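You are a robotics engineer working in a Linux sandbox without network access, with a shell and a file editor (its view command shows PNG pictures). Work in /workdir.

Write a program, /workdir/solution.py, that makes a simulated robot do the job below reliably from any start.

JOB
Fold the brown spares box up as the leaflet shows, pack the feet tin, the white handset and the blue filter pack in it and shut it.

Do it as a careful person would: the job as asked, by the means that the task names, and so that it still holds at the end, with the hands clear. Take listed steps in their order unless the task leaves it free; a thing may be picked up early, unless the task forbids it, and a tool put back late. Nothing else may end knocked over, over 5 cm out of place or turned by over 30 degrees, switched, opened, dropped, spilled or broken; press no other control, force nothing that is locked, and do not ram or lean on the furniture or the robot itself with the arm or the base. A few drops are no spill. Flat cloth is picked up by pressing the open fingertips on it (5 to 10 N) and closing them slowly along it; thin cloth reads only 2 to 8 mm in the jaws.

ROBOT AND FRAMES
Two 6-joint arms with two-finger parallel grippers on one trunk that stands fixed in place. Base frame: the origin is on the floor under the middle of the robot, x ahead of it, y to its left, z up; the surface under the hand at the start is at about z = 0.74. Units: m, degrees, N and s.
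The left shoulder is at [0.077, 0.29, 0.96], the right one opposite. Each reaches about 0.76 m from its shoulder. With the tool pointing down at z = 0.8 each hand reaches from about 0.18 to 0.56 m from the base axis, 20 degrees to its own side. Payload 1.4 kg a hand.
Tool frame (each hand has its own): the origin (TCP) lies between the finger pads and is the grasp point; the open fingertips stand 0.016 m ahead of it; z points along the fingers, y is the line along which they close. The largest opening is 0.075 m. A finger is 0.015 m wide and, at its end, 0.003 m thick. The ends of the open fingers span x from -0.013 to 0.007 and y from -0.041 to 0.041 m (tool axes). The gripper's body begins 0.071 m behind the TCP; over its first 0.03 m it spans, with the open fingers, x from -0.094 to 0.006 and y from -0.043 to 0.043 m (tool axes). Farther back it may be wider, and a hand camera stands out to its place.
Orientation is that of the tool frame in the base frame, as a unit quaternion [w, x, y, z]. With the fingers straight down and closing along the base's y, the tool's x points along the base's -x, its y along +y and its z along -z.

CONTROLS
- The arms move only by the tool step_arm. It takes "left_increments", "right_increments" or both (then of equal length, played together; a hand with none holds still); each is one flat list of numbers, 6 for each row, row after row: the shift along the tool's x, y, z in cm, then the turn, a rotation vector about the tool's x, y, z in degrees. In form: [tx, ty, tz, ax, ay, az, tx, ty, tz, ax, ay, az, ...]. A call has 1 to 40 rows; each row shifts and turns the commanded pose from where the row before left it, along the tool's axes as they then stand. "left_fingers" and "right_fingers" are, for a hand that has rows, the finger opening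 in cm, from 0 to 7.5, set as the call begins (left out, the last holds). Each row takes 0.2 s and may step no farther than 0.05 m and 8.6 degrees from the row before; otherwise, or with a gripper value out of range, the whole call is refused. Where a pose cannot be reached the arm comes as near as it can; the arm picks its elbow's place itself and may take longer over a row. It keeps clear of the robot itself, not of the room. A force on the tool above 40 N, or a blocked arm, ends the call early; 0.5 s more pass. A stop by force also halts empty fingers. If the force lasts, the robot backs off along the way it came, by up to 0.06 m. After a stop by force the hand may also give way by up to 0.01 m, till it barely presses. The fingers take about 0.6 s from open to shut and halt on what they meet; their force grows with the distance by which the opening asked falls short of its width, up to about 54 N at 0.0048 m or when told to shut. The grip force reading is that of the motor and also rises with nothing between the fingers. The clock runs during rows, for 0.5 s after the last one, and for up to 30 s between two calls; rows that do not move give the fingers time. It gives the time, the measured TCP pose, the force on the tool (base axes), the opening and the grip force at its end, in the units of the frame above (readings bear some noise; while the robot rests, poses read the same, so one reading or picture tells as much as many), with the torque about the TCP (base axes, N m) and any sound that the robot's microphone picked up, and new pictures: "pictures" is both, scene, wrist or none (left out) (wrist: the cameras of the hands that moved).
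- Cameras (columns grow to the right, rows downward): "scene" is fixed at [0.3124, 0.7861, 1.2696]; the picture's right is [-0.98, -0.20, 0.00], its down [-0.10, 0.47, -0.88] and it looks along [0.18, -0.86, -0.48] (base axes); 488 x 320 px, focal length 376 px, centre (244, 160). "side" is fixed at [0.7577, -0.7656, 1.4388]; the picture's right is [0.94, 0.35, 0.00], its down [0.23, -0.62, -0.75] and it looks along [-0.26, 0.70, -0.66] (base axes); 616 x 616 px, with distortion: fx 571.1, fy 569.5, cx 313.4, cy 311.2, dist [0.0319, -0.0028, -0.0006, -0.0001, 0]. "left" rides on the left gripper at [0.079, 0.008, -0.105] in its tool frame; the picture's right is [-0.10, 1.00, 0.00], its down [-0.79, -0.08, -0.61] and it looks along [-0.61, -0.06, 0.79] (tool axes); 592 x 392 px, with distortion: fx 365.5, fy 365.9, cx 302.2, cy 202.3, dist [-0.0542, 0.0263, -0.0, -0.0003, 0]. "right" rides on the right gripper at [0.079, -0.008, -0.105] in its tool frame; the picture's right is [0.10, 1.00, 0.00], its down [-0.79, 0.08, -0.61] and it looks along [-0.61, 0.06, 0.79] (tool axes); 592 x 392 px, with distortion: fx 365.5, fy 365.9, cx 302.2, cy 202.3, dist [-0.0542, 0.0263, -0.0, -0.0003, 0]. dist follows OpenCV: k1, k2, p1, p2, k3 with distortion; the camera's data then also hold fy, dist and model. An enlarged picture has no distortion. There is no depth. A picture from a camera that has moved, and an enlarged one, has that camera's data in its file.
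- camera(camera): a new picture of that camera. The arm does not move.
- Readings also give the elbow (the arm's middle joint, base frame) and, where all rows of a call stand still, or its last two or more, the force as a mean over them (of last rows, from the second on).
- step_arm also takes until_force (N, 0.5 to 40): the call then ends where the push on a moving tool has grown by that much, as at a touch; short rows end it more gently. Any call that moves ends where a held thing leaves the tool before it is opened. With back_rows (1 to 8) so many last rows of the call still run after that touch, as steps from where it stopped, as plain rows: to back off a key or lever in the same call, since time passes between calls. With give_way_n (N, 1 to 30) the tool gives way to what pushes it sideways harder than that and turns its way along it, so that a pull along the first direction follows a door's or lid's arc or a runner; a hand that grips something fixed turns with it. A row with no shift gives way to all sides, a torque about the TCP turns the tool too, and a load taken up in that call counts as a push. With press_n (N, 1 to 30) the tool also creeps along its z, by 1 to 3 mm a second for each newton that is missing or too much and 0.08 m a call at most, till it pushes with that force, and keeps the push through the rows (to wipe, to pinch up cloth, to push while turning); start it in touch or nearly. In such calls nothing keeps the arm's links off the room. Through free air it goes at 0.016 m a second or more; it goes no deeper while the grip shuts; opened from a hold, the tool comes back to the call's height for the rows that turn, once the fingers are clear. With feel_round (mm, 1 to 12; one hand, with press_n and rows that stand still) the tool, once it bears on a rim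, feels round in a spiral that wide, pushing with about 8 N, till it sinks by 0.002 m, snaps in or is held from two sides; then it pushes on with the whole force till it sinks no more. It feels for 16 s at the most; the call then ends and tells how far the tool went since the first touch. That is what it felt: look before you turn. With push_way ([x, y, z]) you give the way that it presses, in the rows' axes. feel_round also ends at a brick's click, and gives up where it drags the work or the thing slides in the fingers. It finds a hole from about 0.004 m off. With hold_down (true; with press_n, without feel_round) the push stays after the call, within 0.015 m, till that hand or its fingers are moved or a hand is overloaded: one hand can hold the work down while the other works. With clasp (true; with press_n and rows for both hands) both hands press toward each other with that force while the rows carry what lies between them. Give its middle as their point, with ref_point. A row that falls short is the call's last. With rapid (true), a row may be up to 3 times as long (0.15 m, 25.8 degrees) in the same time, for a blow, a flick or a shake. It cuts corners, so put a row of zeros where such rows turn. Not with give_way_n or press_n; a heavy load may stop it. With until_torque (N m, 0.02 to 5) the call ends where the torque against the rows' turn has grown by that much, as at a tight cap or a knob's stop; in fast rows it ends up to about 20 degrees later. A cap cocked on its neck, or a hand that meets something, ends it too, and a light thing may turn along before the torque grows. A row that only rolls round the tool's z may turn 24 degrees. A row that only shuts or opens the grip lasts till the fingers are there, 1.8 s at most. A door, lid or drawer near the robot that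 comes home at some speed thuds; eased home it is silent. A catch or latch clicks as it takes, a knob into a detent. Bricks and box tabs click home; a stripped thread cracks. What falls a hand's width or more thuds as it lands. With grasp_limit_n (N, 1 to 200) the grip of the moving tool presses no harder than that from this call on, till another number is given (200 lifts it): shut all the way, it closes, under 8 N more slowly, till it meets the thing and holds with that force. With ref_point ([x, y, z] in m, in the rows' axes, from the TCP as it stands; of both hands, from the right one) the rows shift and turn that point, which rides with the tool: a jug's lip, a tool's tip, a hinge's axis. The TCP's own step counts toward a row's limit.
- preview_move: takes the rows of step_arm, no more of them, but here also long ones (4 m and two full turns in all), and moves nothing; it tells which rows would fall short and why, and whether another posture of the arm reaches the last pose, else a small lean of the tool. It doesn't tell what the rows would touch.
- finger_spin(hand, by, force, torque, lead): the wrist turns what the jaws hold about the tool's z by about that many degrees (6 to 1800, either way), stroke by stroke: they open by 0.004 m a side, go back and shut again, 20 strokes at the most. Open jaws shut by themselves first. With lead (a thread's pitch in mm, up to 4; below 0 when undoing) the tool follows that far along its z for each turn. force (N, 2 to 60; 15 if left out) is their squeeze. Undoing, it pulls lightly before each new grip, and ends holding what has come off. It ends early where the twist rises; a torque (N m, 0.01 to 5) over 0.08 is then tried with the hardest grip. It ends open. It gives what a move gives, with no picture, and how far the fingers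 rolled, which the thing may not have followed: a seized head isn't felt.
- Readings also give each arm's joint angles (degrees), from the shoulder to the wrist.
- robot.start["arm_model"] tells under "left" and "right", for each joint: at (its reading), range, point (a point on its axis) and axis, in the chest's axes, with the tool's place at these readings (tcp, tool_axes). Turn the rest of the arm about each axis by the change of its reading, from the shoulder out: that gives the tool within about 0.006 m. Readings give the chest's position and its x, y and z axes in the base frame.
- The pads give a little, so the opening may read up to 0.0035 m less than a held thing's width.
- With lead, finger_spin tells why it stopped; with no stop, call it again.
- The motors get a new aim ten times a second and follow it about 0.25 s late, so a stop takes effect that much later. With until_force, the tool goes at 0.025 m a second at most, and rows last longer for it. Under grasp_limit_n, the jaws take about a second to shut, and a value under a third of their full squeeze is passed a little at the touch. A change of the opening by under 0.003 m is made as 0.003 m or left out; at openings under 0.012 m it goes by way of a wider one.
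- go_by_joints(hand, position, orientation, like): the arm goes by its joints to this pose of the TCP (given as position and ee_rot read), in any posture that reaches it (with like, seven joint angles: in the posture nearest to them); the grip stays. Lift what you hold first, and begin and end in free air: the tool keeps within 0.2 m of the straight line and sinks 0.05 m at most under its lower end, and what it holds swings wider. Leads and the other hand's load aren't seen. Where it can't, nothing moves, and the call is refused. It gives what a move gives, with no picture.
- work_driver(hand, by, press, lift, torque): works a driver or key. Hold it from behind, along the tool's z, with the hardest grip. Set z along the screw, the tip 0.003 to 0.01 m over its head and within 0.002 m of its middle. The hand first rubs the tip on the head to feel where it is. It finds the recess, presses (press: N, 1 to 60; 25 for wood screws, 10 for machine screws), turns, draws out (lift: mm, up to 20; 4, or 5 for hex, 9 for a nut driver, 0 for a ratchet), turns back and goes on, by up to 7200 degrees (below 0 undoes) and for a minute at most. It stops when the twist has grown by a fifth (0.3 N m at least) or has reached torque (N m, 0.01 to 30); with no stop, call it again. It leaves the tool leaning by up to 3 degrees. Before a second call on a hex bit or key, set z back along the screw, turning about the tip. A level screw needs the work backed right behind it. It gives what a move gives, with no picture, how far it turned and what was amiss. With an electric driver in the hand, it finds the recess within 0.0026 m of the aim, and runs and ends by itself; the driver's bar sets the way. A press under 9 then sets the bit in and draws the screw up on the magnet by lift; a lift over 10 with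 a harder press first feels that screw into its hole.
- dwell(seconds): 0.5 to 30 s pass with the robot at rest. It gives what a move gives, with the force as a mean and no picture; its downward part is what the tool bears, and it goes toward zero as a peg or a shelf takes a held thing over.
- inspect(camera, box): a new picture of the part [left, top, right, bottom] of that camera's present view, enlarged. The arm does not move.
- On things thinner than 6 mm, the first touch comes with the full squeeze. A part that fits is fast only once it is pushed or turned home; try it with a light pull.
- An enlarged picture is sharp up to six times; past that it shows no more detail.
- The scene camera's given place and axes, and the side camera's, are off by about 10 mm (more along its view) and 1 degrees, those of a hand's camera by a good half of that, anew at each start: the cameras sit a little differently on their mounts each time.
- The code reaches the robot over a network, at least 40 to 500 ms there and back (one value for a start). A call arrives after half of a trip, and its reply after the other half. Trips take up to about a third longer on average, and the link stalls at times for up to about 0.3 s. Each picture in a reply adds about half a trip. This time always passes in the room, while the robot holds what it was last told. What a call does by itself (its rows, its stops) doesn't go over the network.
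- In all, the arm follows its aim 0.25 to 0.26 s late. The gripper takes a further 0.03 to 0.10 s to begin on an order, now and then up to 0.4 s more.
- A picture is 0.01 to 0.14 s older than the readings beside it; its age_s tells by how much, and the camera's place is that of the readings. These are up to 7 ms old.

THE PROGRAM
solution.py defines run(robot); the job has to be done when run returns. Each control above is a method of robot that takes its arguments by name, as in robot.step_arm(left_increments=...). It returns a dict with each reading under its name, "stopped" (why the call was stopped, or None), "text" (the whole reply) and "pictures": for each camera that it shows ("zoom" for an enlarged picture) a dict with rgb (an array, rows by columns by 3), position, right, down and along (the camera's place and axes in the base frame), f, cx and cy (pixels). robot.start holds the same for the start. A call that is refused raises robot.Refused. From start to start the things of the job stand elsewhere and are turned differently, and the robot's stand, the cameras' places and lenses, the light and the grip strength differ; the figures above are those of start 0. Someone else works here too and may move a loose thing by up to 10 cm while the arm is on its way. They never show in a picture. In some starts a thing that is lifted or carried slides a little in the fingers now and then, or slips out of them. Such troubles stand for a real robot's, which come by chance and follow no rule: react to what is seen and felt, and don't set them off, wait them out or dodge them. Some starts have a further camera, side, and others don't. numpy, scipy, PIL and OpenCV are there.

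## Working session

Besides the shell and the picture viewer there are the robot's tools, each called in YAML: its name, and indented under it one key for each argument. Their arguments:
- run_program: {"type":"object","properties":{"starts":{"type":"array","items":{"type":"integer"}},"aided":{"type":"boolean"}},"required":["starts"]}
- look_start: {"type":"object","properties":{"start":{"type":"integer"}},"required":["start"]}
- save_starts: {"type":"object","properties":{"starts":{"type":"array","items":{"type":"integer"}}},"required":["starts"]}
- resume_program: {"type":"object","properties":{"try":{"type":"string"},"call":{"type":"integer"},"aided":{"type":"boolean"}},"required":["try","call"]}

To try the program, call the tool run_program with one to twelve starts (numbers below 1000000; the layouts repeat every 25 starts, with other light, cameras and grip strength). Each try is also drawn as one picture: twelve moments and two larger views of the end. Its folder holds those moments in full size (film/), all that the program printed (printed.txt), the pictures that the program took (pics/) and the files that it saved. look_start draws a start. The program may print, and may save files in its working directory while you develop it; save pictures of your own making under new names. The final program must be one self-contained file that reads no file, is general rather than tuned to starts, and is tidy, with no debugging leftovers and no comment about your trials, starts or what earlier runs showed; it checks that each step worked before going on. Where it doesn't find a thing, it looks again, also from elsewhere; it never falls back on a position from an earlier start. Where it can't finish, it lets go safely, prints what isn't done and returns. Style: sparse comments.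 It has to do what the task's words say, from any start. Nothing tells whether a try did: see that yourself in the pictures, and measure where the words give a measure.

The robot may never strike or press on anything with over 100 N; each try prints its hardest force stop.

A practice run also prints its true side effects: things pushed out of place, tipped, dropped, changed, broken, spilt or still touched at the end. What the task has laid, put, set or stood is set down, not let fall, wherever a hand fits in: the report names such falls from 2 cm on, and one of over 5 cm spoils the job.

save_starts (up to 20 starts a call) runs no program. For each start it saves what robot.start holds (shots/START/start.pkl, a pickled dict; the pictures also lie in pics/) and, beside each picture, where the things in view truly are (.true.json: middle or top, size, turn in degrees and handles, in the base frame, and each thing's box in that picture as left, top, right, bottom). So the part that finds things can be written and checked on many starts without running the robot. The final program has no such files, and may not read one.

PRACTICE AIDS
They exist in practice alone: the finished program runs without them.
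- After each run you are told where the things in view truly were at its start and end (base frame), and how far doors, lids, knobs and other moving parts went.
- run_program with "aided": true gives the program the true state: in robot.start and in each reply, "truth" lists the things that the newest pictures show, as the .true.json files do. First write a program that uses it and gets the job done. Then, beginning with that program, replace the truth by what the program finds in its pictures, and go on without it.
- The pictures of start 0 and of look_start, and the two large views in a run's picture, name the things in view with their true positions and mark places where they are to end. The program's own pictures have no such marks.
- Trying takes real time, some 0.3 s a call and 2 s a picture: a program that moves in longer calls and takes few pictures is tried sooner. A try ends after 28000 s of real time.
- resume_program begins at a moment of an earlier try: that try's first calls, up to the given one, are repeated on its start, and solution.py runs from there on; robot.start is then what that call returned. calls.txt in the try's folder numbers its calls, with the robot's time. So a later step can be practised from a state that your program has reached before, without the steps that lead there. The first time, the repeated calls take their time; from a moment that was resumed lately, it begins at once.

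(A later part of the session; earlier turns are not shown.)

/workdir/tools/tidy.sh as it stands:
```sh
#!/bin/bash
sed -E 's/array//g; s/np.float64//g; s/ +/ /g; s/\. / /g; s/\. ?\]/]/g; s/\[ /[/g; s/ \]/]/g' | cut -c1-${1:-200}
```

```bash
cd /workdir; cat src/20_motion.py src/40_box.py; cat exp/dev.py exp/b1.py
```

```text
# ---------------------------------------------------------------- motion

STIFFNESS = vec(75, 75, 75, 20, 11, 11)
DROOP = np.radians([0, 0.12, 0.25, 0, 0, 0])
NO_PUSH = np.zeros(6)


def joint_load(hand, q, push):
    """The joint torques that give a force and a torque at the fingertips."""
    points, axes, p, _ = chain(hand, q)
    return np.cross(axes, p - points) @ push[:3] + axes @ push[3:]


class Arms:
    """Moves both tools along true paths, leading each joint by its friction."""

    def __init__(self, robot):
        self.robot = robot
        self.reading = robot.start
        self.cal = {h: np.zeros(len(ARM_SIGMA)) for h in HANDS}
        self.command = {h: self.read_pose(h) for h in HANDS}
        self.way = {h: np.zeros(6) for h in HANDS}
        self.goal = {h: None for h in HANDS}
        self.aimed = {h: self.joints(h) for h in HANDS}
        self.leading = {h: np.zeros(6) for h in HANDS}
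        self.adrift = set(HANDS)
        self.heard = ""

    def read_pose(self, hand):
        return chain(hand, self.joints(hand))[2:]

    def joints(self, hand):
        """The joint readings, refined by the finer position reading."""
        a = self.reading[hand + "_joint angles"]
        side = HANDS[hand]
        q = np.radians([-side * a[0], a[1], a[3], a[4], side * (a[5] - 90), -side * a[6]])
        points, axes, p, R = chain(hand, q)
        J = np.cross(axes, p - points)
        return q + J @ np.linalg.solve(J.T @ J, self.reading[hand + "_position"] + R @ TIP - p)

    def pose(self, hand):
        q = self.joints(hand)
        if self.goal[hand]:
            q = q - SAG * joint_load(hand, q, self.goal[hand][2])
        return true_pose(hand, q, self.cal[hand], self.way[hand])

    def opening(self, hand):
        return 1000 * self.reading[hand + "_gripper_width"]

    def send(self, commands, insist=False, **options):
        """Plays equally long lists of commanded poses, split to fit the limits of a row."""
        rows = {h: [] for h in commands}
        ends = []
        last = {h: self.command[h] for h in commands}
        for i in range(len(next(iter(commands.values())))):
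            parts = int(max(max(np.linalg.norm(c[i][0] - last[h][0]) / 0.045,
                                np.linalg.norm(log_rot(last[h][1].T @ c[i][1])) / 0.145)
                            for h, c in commands.items())) + 1
            first = dict(last)
            for k in range(1, parts + 1):
                for h, c in commands.items():
                    (p0, R0), (p, R) = last[h], between(first[h], c[i], k / parts)
                    shift = R0.T @ (p - R @ TIP - p0 + R0 @ TIP)
                    rows[h].append(np.r_[100 * shift, np.degrees(log_rot(R0.T @ R))])
                    last[h] = (p, R)
                ends.append(dict(last))
        for i in range(0, len(ends), 40):
            before = {h: self.joints(h) for h in HANDS}
            call = {h + "_increments": np.ravel(r[i:i + 40]).tolist() for h, r in rows.items()}
            check = "" if insist else self.robot.preview_move(**call)["text"]
            if "fall short" in check:
                self.goal.update(dict.fromkeys(commands))
                raise Hindered(check)
            self.reading = self.robot.step_arm(**call, **options)
            self.heard += self.reading.get("heard") or ""
            self.command.update(ends[min(i + 40, len(ends)) - 1])
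            for h in HANDS:
                self.way[h] = np.clip(self.way[h] + (self.joints(h) - before[h]) / PLAY, -1, 1)
                trail = solve_joints(h, *self.command[h]) - self.joints(h)
                sliding = np.abs(trail) > 0.6 * friction_band(h, self.joints(h))
                moved = np.abs(self.joints(h) - before[h]) > 0.003
                self.way[h] = np.where(sliding & moved, np.sign(trail), self.way[h])
            if self.reading["stopped"]:
                self.command = {h: self.read_pose(h) for h in HANDS}
                self.goal = {h: None for h in HANDS}
                self.adrift = set(HANDS)
                raise Hindered(self.reading["stopped"])

    def lead(self, hand, pose, push):
        """The command that makes the soft joints reach a pose and push with a force."""
        q = motor_joints(hand, pose, self.cal[hand])
        nearest = true_pose(hand, np.clip(q, JOINT_LOW, JOINT_HIGH), self.cal[hand])
        if np.linalg.norm(nearest[0] - pose[0]) > 0.022:
            raise Hindered(f"a pose is out of the {hand} hand's reach")
        moving = np.abs(q - self.aimed[hand]) > 0.001
        self.leading[hand] = np.where(moving, np.sign(q - self.aimed[hand]), self.leading[hand])
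        self.aimed[hand] = np.where(moving, q, self.aimed[hand])
        aim = (q + self.leading[hand] * (0.85 * friction_band(hand, q) + PLAY) - DROOP
               + joint_load(hand, q, push) * (1 / STIFFNESS + SAG))
        return chain(hand, np.clip(aim, JOINT_LOW + 0.03, JOINT_HIGH - 0.03))[2:]

    def anchor(self, hand):
        """At the start and after a stop the command is only roughly known; this sets it afresh."""
        p, R = self.command[hand]
        try:
            self.reading = self.robot.go_by_joints(
                hand=hand, position=(p - R @ TIP).tolist(),
                orientation=np.roll(Rotation.from_matrix(R).as_quat(), 1).tolist(),
                like=list(self.reading[hand + "_joint angles"]))
        except self.robot.Refused:
            return
        self.adrift.discard(hand)

    def travel(self, goals, **options):
        """Goes through free air by the joints, so that no wrist turns past its limit."""
        paths = {}
        for h, goal in goals.items():
            if h in self.adrift:
                self.anchor(h)
            start = (self.goal[h] or self.pose(h))[:2]
            q0, q1 = (motor_joints(h, pose[:2], self.cal[h]) for pose in (start, goal))
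            paths[h] = []
            for t in (0.2, 0.4, 0.6, 0.8):
                paths[h].append(true_pose(h, q0 + t * (q1 - q0), self.cal[h]))
            paths[h].append(goal)
        self.move(paths, step=0.04, turn=8, **options)

    def bear(self, hand, push, pose=None, **options):
        """Pushes from where the hand stands, or from a pose close by."""
        pose = (pose or self.pose(hand))[:2]
        self.goal[hand] = (*pose, self.goal[hand][2] if self.goal[hand] else NO_PUSH)
        self.aimed[hand] = motor_joints(hand, pose, self.cal[hand])
        self.leading[hand] = np.zeros(6)
        self.move({hand: [(*pose, np.r_[push, 0, 0, 0][:6])]}, **options)

    def move(self, paths, step=0.03, turn=6.0, rest=1, fingers=None, **options):
        """Moves each hand through its waypoints (point, axes[, push]); the hands share the legs."""
        commands = {h: [] for h in paths}
        last = {h: self.goal[h] or (*self.pose(h), NO_PUSH) for h in paths}
        for i in range(max(len(w) for w in paths.values())):
            to = {h: (*w[min(i, len(w) - 1)], NO_PUSH)[:3] for h, w in paths.items()}
            n = int(max(max(np.linalg.norm(to[h][0] - last[h][0]) / step,
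                            np.degrees(np.linalg.norm(log_rot(last[h][1].T @ to[h][1]))) / turn,
                            (np.linalg.norm(to[h][2][:3]) - np.linalg.norm(last[h][2][:3])) / 2.5)
                        for h in paths)) + 1
            for h in paths:
                for t in np.arange(1, n + 1) / n:
                    push = last[h][2] + t * (to[h][2] - last[h][2])
                    commands[h].append(self.lead(h, between(last[h], to[h], t), push))
            last = to
        self.goal.update(last)
        options.update({h + "_fingers": float(np.clip(fingers, 0, 75)) / 10
                        for h in paths if fingers is not None})
        self.send({h: c + c[-1:] * rest for h, c in commands.items()}, **options)


# ---------------------------------------------------------------- the box
# Box axes, in mm from the middle of its base: y toward the lid, x toward the robot.

NEAR, FAR, BACK, FRONT = 1, -1, 1, -1
HALF, WALL, RIDGE, INNER, LID, FLAP, WING = 86.5, 45.1, 6.7, 44.0, 163.0, 36.7, 36.8
CARD, EAR_HINGE, WING_HINGE = 3.0, 83.2, 82.1


class Panel:
    """A convex piece of the blank, with points along its rim."""

    def __init__(self, parent, hinge, out, corners):
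        self.parent, self.hinge, self.axis = parent, vec(*hinge, 0), cross(vec(*out, 0), UP)
        self.corners = np.array([vec(*c, 0) for c in corners])
        sides = np.roll(self.corners, -1, 0) - self.corners
        normals = np.array([unit(cross(side, UP)) for side in sides])
        self.normals = normals * np.sign(normals[0] @ (self.corners[0] - self.corners.mean(0)))
        self.offsets = (self.normals * self.corners).sum(1)
        counts = (np.linalg.norm(sides, axis=1) / 5).astype(int)
        rim = [(corner + side * (i + 0.8) / (count + 0.6), normal)
               for corner, side, normal, count in zip(self.corners, sides, self.normals, counts)
               for i in range(count)]
        self.rim, self.outward = np.array(rim).transpose(1, 0, 2)


def make_panels():
    def strip(parent, y, length, near_width, far_width):
        corners = [(-near_width, y), (near_width, y), (far_width, y + length), (-far_width, y + length)]
        return Panel(parent, (0, y), (0, np.sign(length)), corners)

    panels = {"base": strip(None, -HALF, 2 * HALF, HALF, HALF),
              "front": strip("base", -HALF, -WALL, 88, 88),
              "ridge": strip("front", -HALF - WALL, -RIDGE, 84, 84),
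              "inner": strip("ridge", -HALF - WALL - RIDGE, -INNER, 83.5, 80.8),
              "back": strip("base", HALF, WALL, HALF, HALF),
              "lid": strip("back", HALF + WALL, LID, WING_HINGE, WING_HINGE),
              "flap": strip("lid", HALF + WALL + LID, FLAP, 76.8, 65.4)}
    wing = [(WING_HINGE, 137.8), (96.3, 142.7), (107.3, 157), (118.9, 178), (118.9, 273.7), (WING_HINGE, 288)]
    for k in (NEAR, FAR):
        side = [(HALF, -EAR_HINGE), (HALF + WALL, -EAR_HINGE), (HALF + WALL, EAR_HINGE), (HALF, EAR_HINGE)]
        panels["side", k] = Panel("base", (k * HALF, 0), (k, 0), np.multiply(side, (k, 1)))
        panels["wing", k] = Panel("lid", (k * WING_HINGE, 0), (k, 0), np.multiply(wing, (k, 1)))
        tab = [(31.5, -182.3), (63.5, -182.3), (63.5, -185), (31.5, -185)]
        panels["tab", k] = Panel("inner", tab[0], (0, -1), np.multiply(tab, (k, 1)))
        for end, tip in ((FRONT, 143.2), (BACK, 135.1)):
            ear = [(89.9, EAR_HINGE), (129.7, EAR_HINGE), (129.7, tip - 19.3), (119.6, tip), (89.9, tip)]
            panels["ear", k, end] = Panel(("side", k), (0, end * EAR_HINGE), (0, end),
                                          np.multiply(ear, (k, end)))
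    return panels


PANELS = make_panels()


def box_frame(x, y, heading, mirror):
    """The box's axes when its lid lies toward heading (in radians)."""
    along = rot(2, heading)[:, 0]
    return Frame(vec(x, y, TABLE), mirror * cross(along, UP), along)


def carried_by(names):
    """These panels and all that hang on them."""
    names = list(names)
    for name, panel in PANELS.items():
        if panel.parent in names and name not in names:
            names.append(name)
    return names


def foldable(name, angle):
    """Whether a crease can come to rest at this angle."""
    return (-55 if name[0] == "ear" else -2) <= angle <= (115 if name[0] == "ear" or name == "inner" else 100)


class Shape:
    """The blank with its creases folded by the given angles."""

    def __init__(self, angles):
        self.places = {}
        for name, panel in PANELS.items():
            R, t = self.places.get(panel.parent, (np.eye(3), UP * CARD / 2))
            turn = exp_rot(np.radians(angles[name]) * panel.axis)
            self.places[name] = R @ turn, t + R @ (panel.hinge - turn @ panel.hinge)

    def rim(self, names=PANELS):
        """Rim points, their outward directions and their panels' normals."""
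        parts = []
        for name in names:
            (R, t), panel = self.places[name], PANELS[name]
            parts.append([panel.rim @ R.T + t, panel.outward @ R.T, 0 * panel.rim + R[:, 2]])
        return np.concatenate(parts, axis=1)

    def depth(self, eye, points):
        """How far beyond each point the line of sight first meets the card."""
        nearest = np.full(len(points), np.inf)
        for name, (R, t) in self.places.items():
            origin, rays = (eye - t) @ R, (points - eye) @ R
            share = -origin[2] / (rays[:, 2] + 1e-9)
            hits = origin + share[:, None] * rays
            inside = (hits @ PANELS[name].normals.T < PANELS[name].offsets + 1).all(1) & (share > 0)
            nearest = np.where(inside, np.minimum(nearest, share), nearest)
        return (nearest - 1) * np.linalg.norm(points - eye, axis=1)

    def outline(self, eye, names=PANELS):
        """Rim points as seen from eye, the way out from each, and which lie against table or card."""
        points, outward, normals = self.rim(names)
        aside = np.cross(np.cross(normals, outward), eye - points)
        aside *= (np.sign((aside * outward).sum(1)) / np.linalg.norm(aside, axis=1))[:, None]
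        points = points + CARD / 2 * normals * np.sign((aside * normals).sum(1))[:, None]
        probes = np.concatenate([points + 1.5 * aside, points + 4.5 * aside])
        beyond = self.depth(eye, probes).reshape(2, -1).min(0)
        return points, aside, np.isinf(beyond), np.isfinite(beyond) & (beyond > 6)


import zlib, pickle, traceback, builtins, time
_out=open('out.txt','w')
def print(*a): builtins.print(*a,file=_out,flush=True)
np.set_printoptions(precision=1, suppress=True, linewidth=200)
def short(n): return n if isinstance(n,str) else n[0][0]+'NF'[n[1]<0]+('' if len(n)<3 else 'bf'[n[2]<0])
def true_name(n,m):
    if isinstance(n,str): return {'front':'front wall','ridge':'wall top','inner':'inner wall','back':'back wall','lid':'lid','flap':'lid flap'}.get(n)
    w='right' if n[1]*m>0 else 'left'
    return {'side':w+' side','wing':w+' lid wing','ear':w+(' back ear' if n[-1]>0 else ' front ear')}.get(n[0])
class Log:
    def __init__(s,robot):
        s._r=robot; s.start=robot.start; s.Refused=robot.Refused; s.T={}; s.fresh=set(); s.log=[('start',{},s.strip(robot.start))]; s.old={}; s.npic=0
    def strip(s,r):
        s.T.update({t['name']:t for t in r.get('truth',[])})
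        if 'truth' in r: s.fresh={t['name'] for t in r['truth']}
        return {k:v for k,v in r.items() if k!='pictures'}
    def __getattr__(s,n):
        def f(**k):
            r=getattr(s._r,n)(**k); s.log.append((n,k,s.strip(r)))
            if r.get('heard'): print('   heard',r['heard'])
            if r.get('stopped'): print('   [%d] STOP'%(len(s.log)-1),r['stopped'][:90])
            return r
        return f
    def angles(s,m): return {n:s.T[k]['now'] for n in PANELS if (k:='brown spares box '+str(true_name(n,m))) in s.T}
    def place(s):
        T=s.T;b=T['brown spares box'];y=np.radians(b['yaw']);R2=rot(2,y)[:2,:2];M=[[1,0,0],[0,1,0],[0,0,.057]];r=[0,0,0]
        for n,p in (('right side',(.0865,0)),('left side',(-.0865,0)),('back wall',(0,.0865)),('front wall',(0,-.0865))):
            if 'brown spares box '+n in s.fresh:
                d=R2@p;M+=[[1,0,-d[1]],[0,1,d[0]]];r+=list(vec(*T['brown spares box '+n]['pivot'][:2])-b['centre'][:2]-d)
        return np.r_[b['centre'][:2],y+np.pi/2]+np.linalg.lstsq(M,r,rcond=None)[0]
def pl(p): return '%.0f,%.0f,%.1f'%(p[0]*1000,p[1]*1000,wrap(np.degrees(p[2])))
def opt(k,d=None): return globals().get(k,d)
def tp(p): return '-' if p is None else '%.0f,%.0f,%.0f'%(p[0]*1000,p[1]*1000,wrap(p[2]))
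class Dev(Job):
    def __init__(s,robot):
        s.R=Log(robot);super().__init__(s.R);s.marks={};s.n0=0;s.old={};s.looks=[];s.shots=[];s.tf=(vec(0,0,0),vec(0,0,0));s.busy=''
        if opt('SIM'):
            s.arms.cal={h:np.r_[np.zeros(17),-1,-1] for h in HANDS};SAG[:]=0;PLAY[:]=1e-5;DROOP[:]=0
            def find(t,*a): t.place=s.true_thing(t);return True
            Thing.find=find;Box.agreement=lambda *a:1;Table.update=lambda *a:0
        if opt('STATE'):
            m=pickle.loads(zlib.decompress(STATE));s.n0=m['call'];s.arms.__dict__.update(m['arms']);s.R.T=m['T'];s.box.__dict__.update(m['box']);s.__dict__.update(m['job'])
            for t,p in zip(s.things,m['things']): t.place=p
            s.make_table(*m['table'])
    def make_table(s,edge,top,cloth):
        t=s.table=Table.__new__(Table);t.points=level_grid(t.LOW,t.HIGH,t.CELL,TABLE);t.edge=edge
        if top is None: top=t.points[...,0]>edge;cloth=top&False;t.off_cloth=1+0.*top;t.heaps=np.zeros((0,3))
        t.inland=t.CELL*signed_distance(~top);t.cloth=cloth;t.update([],False)
    def n(s): return s.n0+len(s.R.log)-1
    def mark(s,name,say=True):
        s.marks[name]=zlib.compress(pickle.dumps(dict(call=s.n(),T=s.R.T,arms={k:v for k,v in s.arms.__dict__.items() if k not in('robot','reading')},box=s.box.__dict__,
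            things=[t.place for t in s.things],table=(s.table.edge,s.table.inland>0,s.table.cloth),
            job={k:v for k,v in s.__dict__.items() if k not in('R','arms','box','marks','n0','old','looks','shots','things','tin','table')})))
        if say: pickle.dump(s.marks,open('marks.pkl','wb'));print('==',name,s.n())
    def mine(s,p):
        a,b=s.tf;return np.r_[b[:2]+rot(2,b[2]-a[2])[:2,:2]@(p[:2]-a[:2]),p[2]+b[2]-a[2]]
    def true_place(s): return s.mine(s.R.place())
    def true_thing(s,t):
        if t.name in s.R.T: d=s.R.T[t.name];p=s.mine(vec(*d['centre'][:2],np.radians(d['yaw']+90*(not t.round))));return p*(1,1,180/np.pi)
    def changes(s,place,angles,key):
        d={'at':pl(place),**{short(n):str(round(a)) for n,a in angles.items()}};o=s.old.get(key,{});s.old[key]=d
        return ' '.join(f'{k}={v}' for k,v in d.items() if o.get(k,'0')!=v)
    def true(s,key='t'): return s.changes(s.true_place(),s.R.angles(s.box.mirror),key) if s.R.T else ''
    def adopt(s): s.box.place=s.true_place();s.box.angles.update(s.R.angles(s.box.mirror))
    def views_from(s,poses):
        if opt('SIM'): s.arms.travel(poses,fingers=75,rest=2);return []
        V=super().views_from(poses)
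        for v in V: v.n=s.n();s.shots.append(dict(n=s.n(),hand=v.hand,way=v.way,i=len(s.R.log)-1))
        return V
    def say_things(s):
        o=[]
        for t in s.things:
            T=s.true_thing(t);last=s.old.get(t.name)
            if t.place is not None and (last is None or np.hypot(*(t.place-last)[:2])>.008):
                s.old[t.name]=t.place.copy();o.append(t.name.split()[-1][:4]+'='+tp(t.place)+('' if T is None or np.hypot(*(T-t.place)[:2])<.005 else '!'+tp(T)))
        return ' '.join(o)
    def survey(s):
        if opt('SIM'):
            s.box.mirror=1 if np.sin(s.R.place()[2])<0 else -1;s.adopt();s.make_table(opt('EDGE',.2),None,None);[t.find() for t in s.things];return
        V=super().survey()
        if s.R.T: s.tf=(s.R.place(),s.box.place.copy())
        print('found',pl(s.box.place),'agree %.2f'%s.box.agreement(V),pl(s.tf[0]),'edge %.3f'%s.table.edge,s.say_things())
        return V
    def locate(s,t):
        super().locate(t);x=s.say_things()
        if x: print(s.n(),x)
    def attempt(s,what,step,*v):
        s.mark(s.n(),False);s.busy=str(s.n())+' '+(step.__name__ if step.__name__[0]!='<' else what.split()[0])
        if step==s.slide: s.busy+=' '+pl(v[0])+('' if v[1] is None else ' PIN '+tp(v[1]))
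        super().attempt(what,step,*v)
    def look(s,creases=(),hoped=None):
        before=(s.box.place.copy(),dict(s.box.angles));k=len(s.shots)
        if opt('SIM') or opt('TRUTH'): s.box.follow=lambda *a:s.adopt()
        try: V=super().look(creases,hoped)
        finally:
            s.box.__dict__.pop('follow',0)
            s.looks.append(dict(n=s.n(),shots=s.shots[k:],creases=creases,hoped=hoped,before=before,after=(s.box.place.copy(),dict(s.box.angles)),true=(s.true_place(),s.R.angles(s.box.mirror)) if s.R.T else None,fresh=s.R.fresh,cal=dict(s.arms.cal),mirror=s.box.mirror))
        off=''
        if s.R.T:
            d=s.box.place-s.true_place();d[2]=np.radians(wrap(np.degrees(d[2])));A=s.R.angles(s.box.mirror);o=s.old.get('off',{})
            bad={n:a for n,a in A.items() if abs(a-s.box.angles[n])>4};s.old['off']=bad
            off=' '.join([f'!at{pl(d)}']*bool(np.hypot(*d[:2])>.003 or abs(d[2])>.02)+[f'!{short(n)}={a:.0f}' for n,a in bad.items() if abs(a-o.get(n,999))>3 or n in creases])
        g=s.box.agreement(V)
        print(s.busy,'>',s.changes(s.box.place,s.box.angles,'v'),off,s.say_things(),'' if g>.85 and len(V)<3 else 'agree %.2f/%d'%(g,len(V)));s.true()
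        if opt('SIM') and opt('SNAP'): SIM.snap(at=(0,.05,.03),fl=560,size=(330,250))
        return V
    def plan(s,stages,least=-10,**r):
        c=choose(s.arms,s.table.heaps,stages,r,s.rng);f=[x.name for x in traceback.extract_stack() if not x.name.startswith(('plan','<'))][-1]
        if opt('VERBOSE') or c.room<8: print('  plan',f,*[f'{k}={v:.2g}' if isinstance(v,float) and abs(v)<1 else f'{k}={v:.0f}' if isinstance(v,float) else v for k,v in vars(c).items() if isinstance(v,(float,str,int)) and (opt('VERBOSE') or not k.startswith('hold'))])
        if c.room<least: raise Cramped('no room')
        return c
    def go(s,hand,*poses,**k):
        super().go(hand,*poses,**k);f=[x for x in traceback.extract_stack() if x.name in opt('TRACE',())]
        if f: B=s.box.frame;print(' ',s.n(),f[0].name[:5],hand[0],B.local(s.arms.pose(hand)[0]).round(),'w%.0f'%s.arms.opening(hand),np.round(s.arms.reading[hand+'_force']@B.axes),s.true())
def run(robot):
    J=Dev(robot);t=time.process_time()
    try: body(J)
    except Failed as e: print('FAILED',e)
    except Exception: print(''.join(l+'\n' for l in traceback.format_exc().splitlines() if l.startswith('  File') or not l.startswith(' '))[-400:])
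    finally:
        pickle.dump(J.marks,open('marks.pkl','wb'));pickle.dump(J.R.log,open('log.pkl','wb'));pickle.dump(dict(shots=J.shots,looks=J.looks,balances=J.balances,cal=J.arms.cal,tf=J.tf),open('looks.pkl','wb'));print('end',J.n(),'cpu %.0f'%(time.process_time()-t),J.true('e'))
def body(J):
    steps=dict(survey=J.survey,sides=J.fold_sides,ears=J.fold_ears,front=J.fold_front,creased=J.crease_lid,packed=J.pack_all,shut=J.close)
    names=list(steps);a,_,b=opt('STEPS','-').partition('-')
    for n in names[names.index(a or 'survey'):names.index(b or ('shut' if _ else a))+1]: steps[n]();J.mark(n)
```

```bash
cd /workdir; cat src/30_plan.py; sed -n 1,75p src/10_kin.py; cat tools/ed.py; cat tools/build.sh
```

```text
# ---------------------------------------------------------------- choosing postures

HAND_BALLS = np.array([[-10, 35, -12, 6], [-10, -35, -12, 6], [40, 38, -76, 6], [40, -38, -76, 6],
                       [-92, 20, -77, 12], [-92, -20, -77, 12], [-48, 0, -135, 36],
                       [87, 0, -135, 18], [-45, 0, -182, 36]]) / 1000
BALL_RADII = np.r_[HAND_BALLS[:, 3], 0.035, 0.052, 0.04]


def arm_room(hand, poses, opening, cal):
    """For many poses at once: the joints' margin in degrees, and balls that cover the arm."""
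    p, R = np.array([w[0] for w in poses]) - cal[6:9], np.array([w[1] for w in poses])
    wrist = p - R @ (TIP + (0.044, 0, 0.1663))
    reach = wrist - arm_base(hand)
    span = np.hypot(reach[:, 0], reach[:, 1])
    out = reach * (1, 1, 0) / span[:, None]
    side = np.cross(UP, out)
    swing = np.arcsin(np.clip((R[:, :, 2] * side).sum(1), -1, 1))
    pitch = np.arctan2(-R[:, 2, 2], (R[:, :, 2] * out).sum(1))
    along = np.cos(pitch)[:, None] * out - np.sin(pitch)[:, None] * UP
    back = np.cross(along, side)
    roll = np.arctan2((R[:, :, 1] * back).sum(1), -(R[:, :, 0] * back).sum(1))
    r = span - LINKS[0, 0] - LINKS[3, 0] * np.cos(pitch)
    z = reach[:, 2] + LINKS[3, 0] * np.sin(pitch)
    upper, fore = LINKS[1, 2], np.linalg.norm(LINKS[2])
    c = (r * r + z * z - upper ** 2 - fore ** 2) / (2 * upper * fore)
    bend = np.arccos(np.clip(c, -1, 1)) - 3 * np.maximum(c - 1, 0)
    shoulder = np.arctan2(r, z) - np.arctan2(fore * np.sin(bend), upper + fore * np.cos(bend))
    elbow = bend + np.arctan2(LINKS[2, 2], LINKS[2, 0])
    q = np.c_[0 * r, shoulder, elbow, pitch - shoulder - elbow + np.pi / 2, swing, roll] - cal[:6]
    room = np.minimum(q - JOINT_LOW, JOINT_HIGH - q)
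    room[:, 2] = (room[:, 2] - 0.1) / 2
    local = HAND_BALLS[:, :3] + np.sign(HAND_BALLS[:, 1:2]) * vec(0, opening / 2000, 0)
    knuckle = wrist - 0.068 * along
    forearm = np.sin(shoulder + bend)[:, None] * out + np.cos(shoulder + bend)[:, None] * UP
    balls = np.concatenate([p[:, None] + local @ R.transpose(0, 2, 1),
                            np.stack([wrist + 0.068 * back, knuckle, knuckle - 0.12 * forearm], 1)], 1)
    return np.degrees(room.min(1)), balls


def finger_points(pose, opening):
    """Points along the fingers' outer edges."""
    up = np.arange(0.0, 71.0, 5.0)
    thickness, flare = np.interp(up, (0, 27, 66), (2, 6.5, 23)), np.interp(up, (0, 50, 70), (6, 56, 95))
    lines = [np.c_[x, side * (y + opening / 2), -up] for side in (1, -1)
             for x, y in ((6 + 0 * up, thickness), (-flare, np.minimum(thickness, 5)))]
    return pose[0] + np.concatenate(lines) @ pose[1].T / 1000


def room_in_box(frame, pose, opening):
    """How far the fingers stay from the walls, in mm."""
    points = frame.local(finger_points(pose, opening))
    return np.min((81, 77) - np.abs(points[points[:, 2] < WALL + 7, :2]), initial=50)


def room_from(points, pose):
    """How far the hand's body and camera stay from the points, in mm."""
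    balls = pose[0] + HAND_BALLS[2:, :3] @ pose[1].T
    return 1000 * (cdist(points, balls) - HAND_BALLS[2:, 3]).min()


def led_poses(hand, poses):
    """The commands lie beyond the poses that push hard, and need room as well."""
    led = []
    for p, R, *push in poses:
        if push and np.abs(push[0]).max() > 8:
            q = solve_joints(hand, p, R)
            led.append(chain(hand, q + joint_load(hand, q, push[0]) / STIFFNESS)[2:])
    return led


def tightness(arms, obstacles, stage):
    """The least room, in mm, that the hands' (poses, opening) leave; a degree counts as 2.5 mm."""
    if not isinstance(stage, dict):
        return stage
    room, covers = [], []
    for hand, (poses, opening) in stage.items():
        margin, balls = arm_room(hand, poses + led_poses(hand, poses), opening, arms.cal[hand])
        slack = 8 * (np.arange(len(margin)) >= len(poses))
        plinth = np.maximum(np.maximum(balls - (0.162, 0.47, 0.88), (-1, -0.47, 0.76) - balls), 0)
        plinth = 1000 * (np.linalg.norm(plinth, axis=2) - BALL_RADII).min(1) - 8
        room += [(np.minimum(2.5 * margin, plinth) + slack).min(),
                 1000 * (balls[:len(poses), 2:, 2] - BALL_RADII[2:] - TABLE).min()]
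        covers.append(balls.reshape(-1, 3))
        if len(obstacles):
            body = balls[:len(poses), 2:].reshape(-1, 3) + arms.cal[hand][6:9]
            room.append(1000 * (cdist(body, obstacles).min(1) - np.resize(BALL_RADII[2:], len(body))).min())
    if len(covers) == 2:
        a, b = [np.resize(BALL_RADII, len(c)) for c in covers]
        room.append(1000 * (cdist(*covers) - a[:, None] - b).min() - 10)
    return min(room)


def choose(arms, obstacles, stages, ranges, rng, enough=25.0):
    """Picks the values that leave the arms most room in all the stages that they give.

    A range is (low, liked, high, cost of straying) or a dict of options and their costs.
    """
    bounds = [(0, 0, len(r) - 1e-6, 0) if isinstance(r, dict) else r for r in ranges.values()]
    low, liked, high, weight = np.array(bounds, float).T

    def judged(x):
        cost = weight @ ((x - liked) / np.maximum(high - liked, liked - low).clip(1e-6)) ** 2
        choice = SimpleNamespace(**dict(zip(ranges, x)))
        for (name, options), value in zip(ranges.items(), x):
            if isinstance(options, dict):
                option = list(options)[int(value)]
                setattr(choice, name, option)
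                cost += options[option]
        choice.room = min(tightness(arms, obstacles, stage) for stage in stages(choice))
        return cost - min(choice.room, enough), x, choice

    tried = [judged(liked)]
    if tried[0][2].room >= enough:
        return tried[0][2]
    tried += [judged(x) for x in rng.uniform(low, high, (25 * len(low), len(low)))]
    for spread, kept in ((0.25, 12), (0.2, 8), (0.15, 4), (0.1, 2), (0.06, 1), (0.03, 1)):
        tried = sorted(tried, key=lambda t: t[0])[:kept]
        for i in np.arange(12 * len(low)) % kept:
            change = spread * (high - low) * rng.normal(size=len(low)) * (rng.random(len(low)) < 0.5)
            tried[i] = min(tried[i], judged(np.clip(tried[i][1] + change, low, high)), key=lambda t: t[0])
    return tried[0][2]
from types import SimpleNamespace

import cv2
import numpy as np
from scipy.spatial.distance import cdist
from scipy.spatial.transform import Rotation

TABLE = 0.74
HANDS = {"left": 1, "right": -1}
UP = np.array([0.0, 0.0, 1.0])


class Failed(Exception):
    """A step of the job could not be done."""


class Hindered(Exception):
    """A move could not be made or was stopped; the step may be tried again."""


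class Cramped(Hindered):
    """No posture was found for a step."""


def vec(*values):
    return np.array(values, float)


def unit(v):
    return np.asarray(v, float) / (np.linalg.norm(v) + 1e-12)


def cross(a, b):
    return vec(a[1] * b[2] - a[2] * b[1], a[2] * b[0] - a[0] * b[2], a[0] * b[1] - a[1] * b[0])


def sind(degrees):
    return np.sin(np.radians(degrees))


def cosd(degrees):
    return np.cos(np.radians(degrees))


def polar(length, degrees):
    return length * vec(cosd(degrees), sind(degrees))


def bearing(v):
    return np.degrees(np.arctan2(v[1], v[0]))


def wrap(degrees, period=360.0):
    return (degrees + period / 2) % period - period / 2


def rot(axis, angle):
    c, s = np.cos(angle), np.sin(angle)
    i, j = (axis + 1) % 3, (axis + 2) % 3
    R = np.eye(3)
    R[i, i] = R[j, j] = c
    R[j, i], R[i, j] = s, -s
    return R


def exp_rot(w):
    return cv2.Rodrigues(np.array(w, float))[0]


def log_rot(R):
    return Rotation.from_matrix(R).as_rotvec()


def between(a, b, t):
    """The pose a fraction t of the way from pose a to pose b."""
def sub(f,a,b,n=1):
    import glob;f=glob.glob('/workdir/src/'+f+'*')[0] if f[0].isdigit() else f
    s=open(f).read();assert a in s,(f,a);open(f,'w').write(s.replace(a,b) if n==0 else s.replace(a,b,n))
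def span(f,a,b,new):
    import glob;f=glob.glob('/workdir/src/'+f+'*')[0] if f[0].isdigit() else f
    s=open(f).read();i=s.index(a);j=s.index(b,i) if b else len(s);open(f,'w').write(s[:i]+new+s[j:])
#!/bin/bash
cd /workdir; cat src/[0-8]*.py exp/dev.py - > solution.py; python3 -m py_compile solution.py
```

```bash
cd /workdir; cat tools/lib.py tools/calls.py tools/show.py tools/tfollow.py tools/resume.py tools/last.sh; ls runs | tail -8; ls runs/$(ls runs | tail -1)
```

```text
import sys,glob,pickle,json
sys.path.insert(0,'/workdir/tools')
for _f in sorted(glob.glob('/workdir/src/[0-8]*.py')): exec(compile(open(_f).read(),_f,'exec'))
np.set_printoptions(precision=2,suppress=True,linewidth=200)
from mont import mont
from cam import load,truth
def q2R(q): return Rotation.from_quat([q[1],q[2],q[3],q[0]]).as_matrix()
def rdir(n): n=str(n).replace('.','_start');return sorted(glob.glob('/workdir/runs/'+n+'*'*('_' not in n)))[-1]
def getlog(n): return pickle.load(open(rdir(n)+'/log.pkl','rb'))
def rpose(r,h): R=q2R(r[h+'_ee_rot']);return np.array(r[h+'_position'])+R@TIP,R
class FakeArms(Arms):
    def __init__(s,cal): s.cal=dict(cal);s.way={};s.goal={h:None for h in HANDS}
class Run:
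    """a finished try: R.view(shot), R.looks, R.survey()"""
    def __init__(s,n):
        s.dir=rdir(n);s.__dict__.update(pickle.load(open(s.dir+'/looks.pkl','rb')));s.log=getlog(n);s.arms=FakeArms(s.cal);s.file={}
        for h in HANDS:
            F=sorted(glob.glob(s.dir+f'/pics/*_{h}.png'),key=lambda f:int(f.split('/')[-1].split('_')[0]));S=[x for x in s.shots if x['hand']==h]
            for x,f in zip(S,F[len(F)-len(S):]): s.file[x['n'],h]=f
    def view(s,x,bal=True):
        s.arms.reading=s.log[x['i']][2];s.arms.way[x['hand']]=x['way'];c=load(s.file[x['n'],x['hand']]);v=View(s.arms,x['hand'],c);v.rgb=c['rgb']
        if bal: v.balance(*s.balances[v.hand])
        return v
    def survey(s): return [s.view(x) for x in s.shots[:2*len(SURVEY)]]
def overlay(v,box,k=2,col=(0,255,0),im=None):
    im=cv2.resize(v.rgb,None,fx=k,fy=k,interpolation=cv2.INTER_CUBIC) if im is None else im
    P,_,o,i=Shape(box.angles).outline(box.frame.local(v.place()[0]))
    for p in v.pixels(box.frame.world(P[o|i])): cv2.circle(im,tuple(np.clip((p+.5)*k,-9,9999).astype(int).tolist()),0 if k<2 else 1,col,-1)
    return im
exec(open('/workdir/tools/lib.py').read())
# calls.py run a b [panel names]: tips in the box frame as then believed
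R=Run(sys.argv[1]);a,b=map(int,sys.argv[2:4]);l=[l for l in R.looks if l['n']>a][0];B=box_frame(*l['before'][0],l['mirror']);n0=R.shots[0]['n']-R.shots[0]['i'];A=R.arms;A.cal=l['cal'];T={}
for i,(n,k,r) in enumerate(R.log):
    T.update({t['name'][17:]:t for t in r.get('truth',[]) if t['name'].startswith('brown')})
    if n!='step_arm' or not a<=i+n0<=b: continue
    A.reading=r;o=[]
    for h in HANDS:
        if h+'_increments' in k:
            A.way[h]=np.zeros(6);p,M=A.pose(h);z=M[:,2]@B.axes
            o.append('%s %s ln%.0f,%.0f w%.1f%s g%.0f F%s'%(h[0],','.join('%.1f'%v for v in B.local(p)),*np.degrees(np.arctan2(z[:2],-z[2])),A.opening(h),'(%.0f)'%(10*k[h+'_fingers']) if h+'_fingers' in k else '',r[h+'_finger_force'],','.join('%.0f'%v for v in r[h+'_force']@B.axes)))
    print(i+n0,*o,*['%.0f'%T[x]['now'] for x in sys.argv[4:]],r.get('heard') or '')
exec(open('/workdir/tools/lib.py').read())
# show.py run scale call call ... : looks with believed (green) and true (blue) outline
R=Run(sys.argv[1]);k=float(sys.argv[2]);ims=[];L=[]
for n in sys.argv[3:]:
    n,_,w=n.partition(':');l=[l for l in R.looks if l['n']>int(n)][0];R.arms.cal=dict(l['cal'])
    for i,x in enumerate(l['shots']):
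        if w and str(i) not in w: continue
        v=R.view(x);b=Box();b.mirror=l['mirror'];b.place,b.angles=l['after'];ims.append(overlay(v,b,k));L.append('%d %s %.2f'%(x['n'],x['hand'],b.agreement([v])))
mont(ims,'view/a.png',min(len(ims),int(2.7/k)),1,L)
exec(open('/workdir/tools/lib.py').read())
import multiprocessing as mp,time
cv2.setNumThreads(1)
def short(n): return n if isinstance(n,str) else n[0][0]+'NF'[n[1]<0]+('' if len(n)<3 else 'bf'[n[2]<0])
RS={n:Run(n) for n in sys.argv[2:]}
def fit(n,i):
    R=RS[n];l=R.looks[i];R.arms.cal=dict(l['cal']);V=[R.view(x) for x in l['shots']];b=Box();b.mirror=l['mirror'];b.place=l['before'][0].copy();b.angles=dict(l['before'][1]);T=l['true'] or l['after']
    if not l['creases']: b.place=T[0]+vec(.01,-.01,.05)
    hoped=l.get('hoped') or ({c:T[1].get(c,0)+6 for c in l['creases']} if len(l['creases'])>1 else None)
    t=time.time();b.follow(V,list(l['creases']),hoped);return b,V,l,T,time.time()-t
def one(a):
    b,V,l,T,t=fit(*a);d=b.place-T[0];d=vec(1000*d[0],1000*d[1],wrap(np.degrees(d[2])))
    return a,d,[(short(c),b.angles[c],T[1].get(c,0)) for c in l['creases']],b.agreement(V),t
if __name__=='__main__':
  with mp.Pool(2) as p: out=p.map(one,[(n,i) for n,R in RS.items() for i,l in enumerate(R.looks) if l['shots']])
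  E={}
  for a,d,A,g,t in out:
    for c,x,y in A: E.setdefault(c,[]).append(x-y)
    if np.abs(d).max()>3 or any(abs(x-y)>float(sys.argv[1]) for c,x,y in A) or g<.8: print(*a,d.round(1),*['%s=%.0f(%.0f)'%x for x in A],'%.2f'%g)
  D=np.array([o[1] for o in out]);print(len(out),'pose',np.median(D,0),np.median(abs(D),0),'t %.1f'%np.mean([o[4] for o in out]),*['%s %.1f/%.1f'%(c,np.median(e),np.median(np.abs(e))) for c,e in E.items()])
import sys,glob,pickle,zlib
n=sys.argv[1].replace('.','_start');d=sorted(glob.glob('/workdir/runs/'+n+'*'*('_' not in n)))[-1];k=sys.argv[2]
m=pickle.load(open(d+'/marks.pkl','rb'))[int(k) if k.isdigit() else k]
print('STATE=',repr(m));print(d.split('/')[-1],'call',pickle.loads(zlib.decompress(m))['call'],file=sys.stderr)
#!/bin/bash
# last.sh [lines] [width] [run or run.start]
r=${3:-$(ls /workdir/runs | sort -V | tail -1 | cut -d_ -f1)}; r=${r/./_start}; [[ $r == *_* ]] || r="${r}_*"
for d in $(ls -d /workdir/runs/$r | sort -V); do echo "## $(basename $d)"; tail -${1:-90} $d/out.txt | /workdir/tools/tidy.sh $2; done
051_start4
052_start4
053_start0
053_start14
053_start5
054_start0
054_start14
054_start5
calls.txt
film
film.png
log.pkl
looks.pkl
marks.pkl
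out.txt
pics
printed.txt
solution.py
```

```bash
cd /workdir; export OMP_NUM_THREADS=1; tools/last.sh 70 170 054.0; python3 tools/show.py 054.0 1.2 343 474
```

```text
## 054_start0
found 462,-46,-67.7 agree 0.99 451,-47,-68.0 edge 0.283 tin=408,306,130 hand=652,61,-153 pack=675,-427,112
== survey 28
28 slide 412,-16,-76.3 PIN 655,-164,1 > at=432,-20,-67.5 agree 0.95/4
52 slide 392,10,-76.1 PIN 640,-170,1 > at=398,10,-69.8 agree 0.96/4
78 slide 398,84,-90.0 > at=390,80,-84.6 agree 0.98/4
92 raising > at=391,80,-84.7 sF=14 agree 0.98/4
118 raising > at=390,79,-84.7 sF=33 agree 0.98/4
144 raising > sF=62 agree 0.98/4
 plan pinch left 90 y=2 pitch=-6 room=6
174 raising > at=389,79,-84.6 sN=2 agree 0.98/4
 plan pinch left 90 y=3 pitch=-6 room=5
200 raising > at=388,80,-84.7 sN=4 agree 0.97/4
 plan pinch left 90 y=16 pitch=-4 room=5
226 raising > at=388,80,-84.6 sN=18 agree 0.97/4
 plan pinch left 90 y=9 pitch=-6 room=5
252 raising > at=390,79,-84.7 sN=36 agree 0.98/4
 plan pinch left 90 y=2 pitch=-6 room=6
278 raising > at=389,79,-84.6 sN=62 agree 0.97/4
308 setting > sF=90 eFf=-17 eFb=-18 agree 0.96/4
343 setting > at=389,80,-84.6 sN=90 eNf=69 eNb=1 !eNf=-21 !eNb=-22 agree 0.92/4
== sides 378
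378 turning > at=389,79,-84.6 sN=78 eNb=91 agree 0.94/4
402 turning > at=389,80,-84.7 sF=80 eFb=79 agree 0.94/4
426 turning > at=389,79,-84.6 sF=77 eFb=85 !eFb=90 agree 0.94/4
450 turning > eFb=91 !eFb=95 agree 0.94/4
474 turning > at=389,79,-84.7 sN=76 eNf=86 !eNf=-21 agree 0.93/4
498 turning > eFf=82 agree 0.93/4
522 turning > at=389,80,-84.6 sF=74 eFf=89 agree 0.95/4
== ears 546
546 slide 398,60,-90.0 > at=395,62,-87.5 agree 0.93/4
564 park > at=395,63,-87.5 tin=408,331,132 agree 0.92/4
585 lifting > at=395,65,-87.5 inner=5 agree 0.91/4
611 lifting > at=395,69,-87.6 inner=15 agree 0.92/4
637 lifting > at=395,72,-87.6 inner=22 !ridge=4 agree 0.91/4
663 setting > sN=87 agree 0.91/4
686 setting > at=395,71,-87.6 sF=91 agree 0.90/4
709 crease_ridge > at=396,71,-87.5 front=21 ridge=43 !sN=78 agree 0.76/4
755 roll_front > at=397,73,-87.9 front=51 ridge=21 inner=92 !ridge=46 !inner=64 agree 0.76/4
821 roll_front > at=398,75,-87.9 inner=93 !ridge=46 !inner=65 agree 0.74/8
891 roll_front > at=402,78,-88.9 front=47 ridge=12 inner=97 !ridge=35 !inner=71 agree 0.75/8
 [1011] STOP stopped in row 4 (left hand): the held thing left the tool; the commanded pose is now the 
locking the front wall: stopped in row 4 (left hand): the held thing left the tool; the commanded pose is now the measured one
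961 roll_front > at=410,84,-95.7 front=39 ridge=25 inner=75 !inner=71 !eFb=95 agree 0.83/4
FAILED locking the front wall
end 1023 cpu 105 at=411,83,-95.7 front=41 ridge=28 inner=71 sN=80 eNf=-25 eNb=91 sF=88 eFf=89 eFb=95
```

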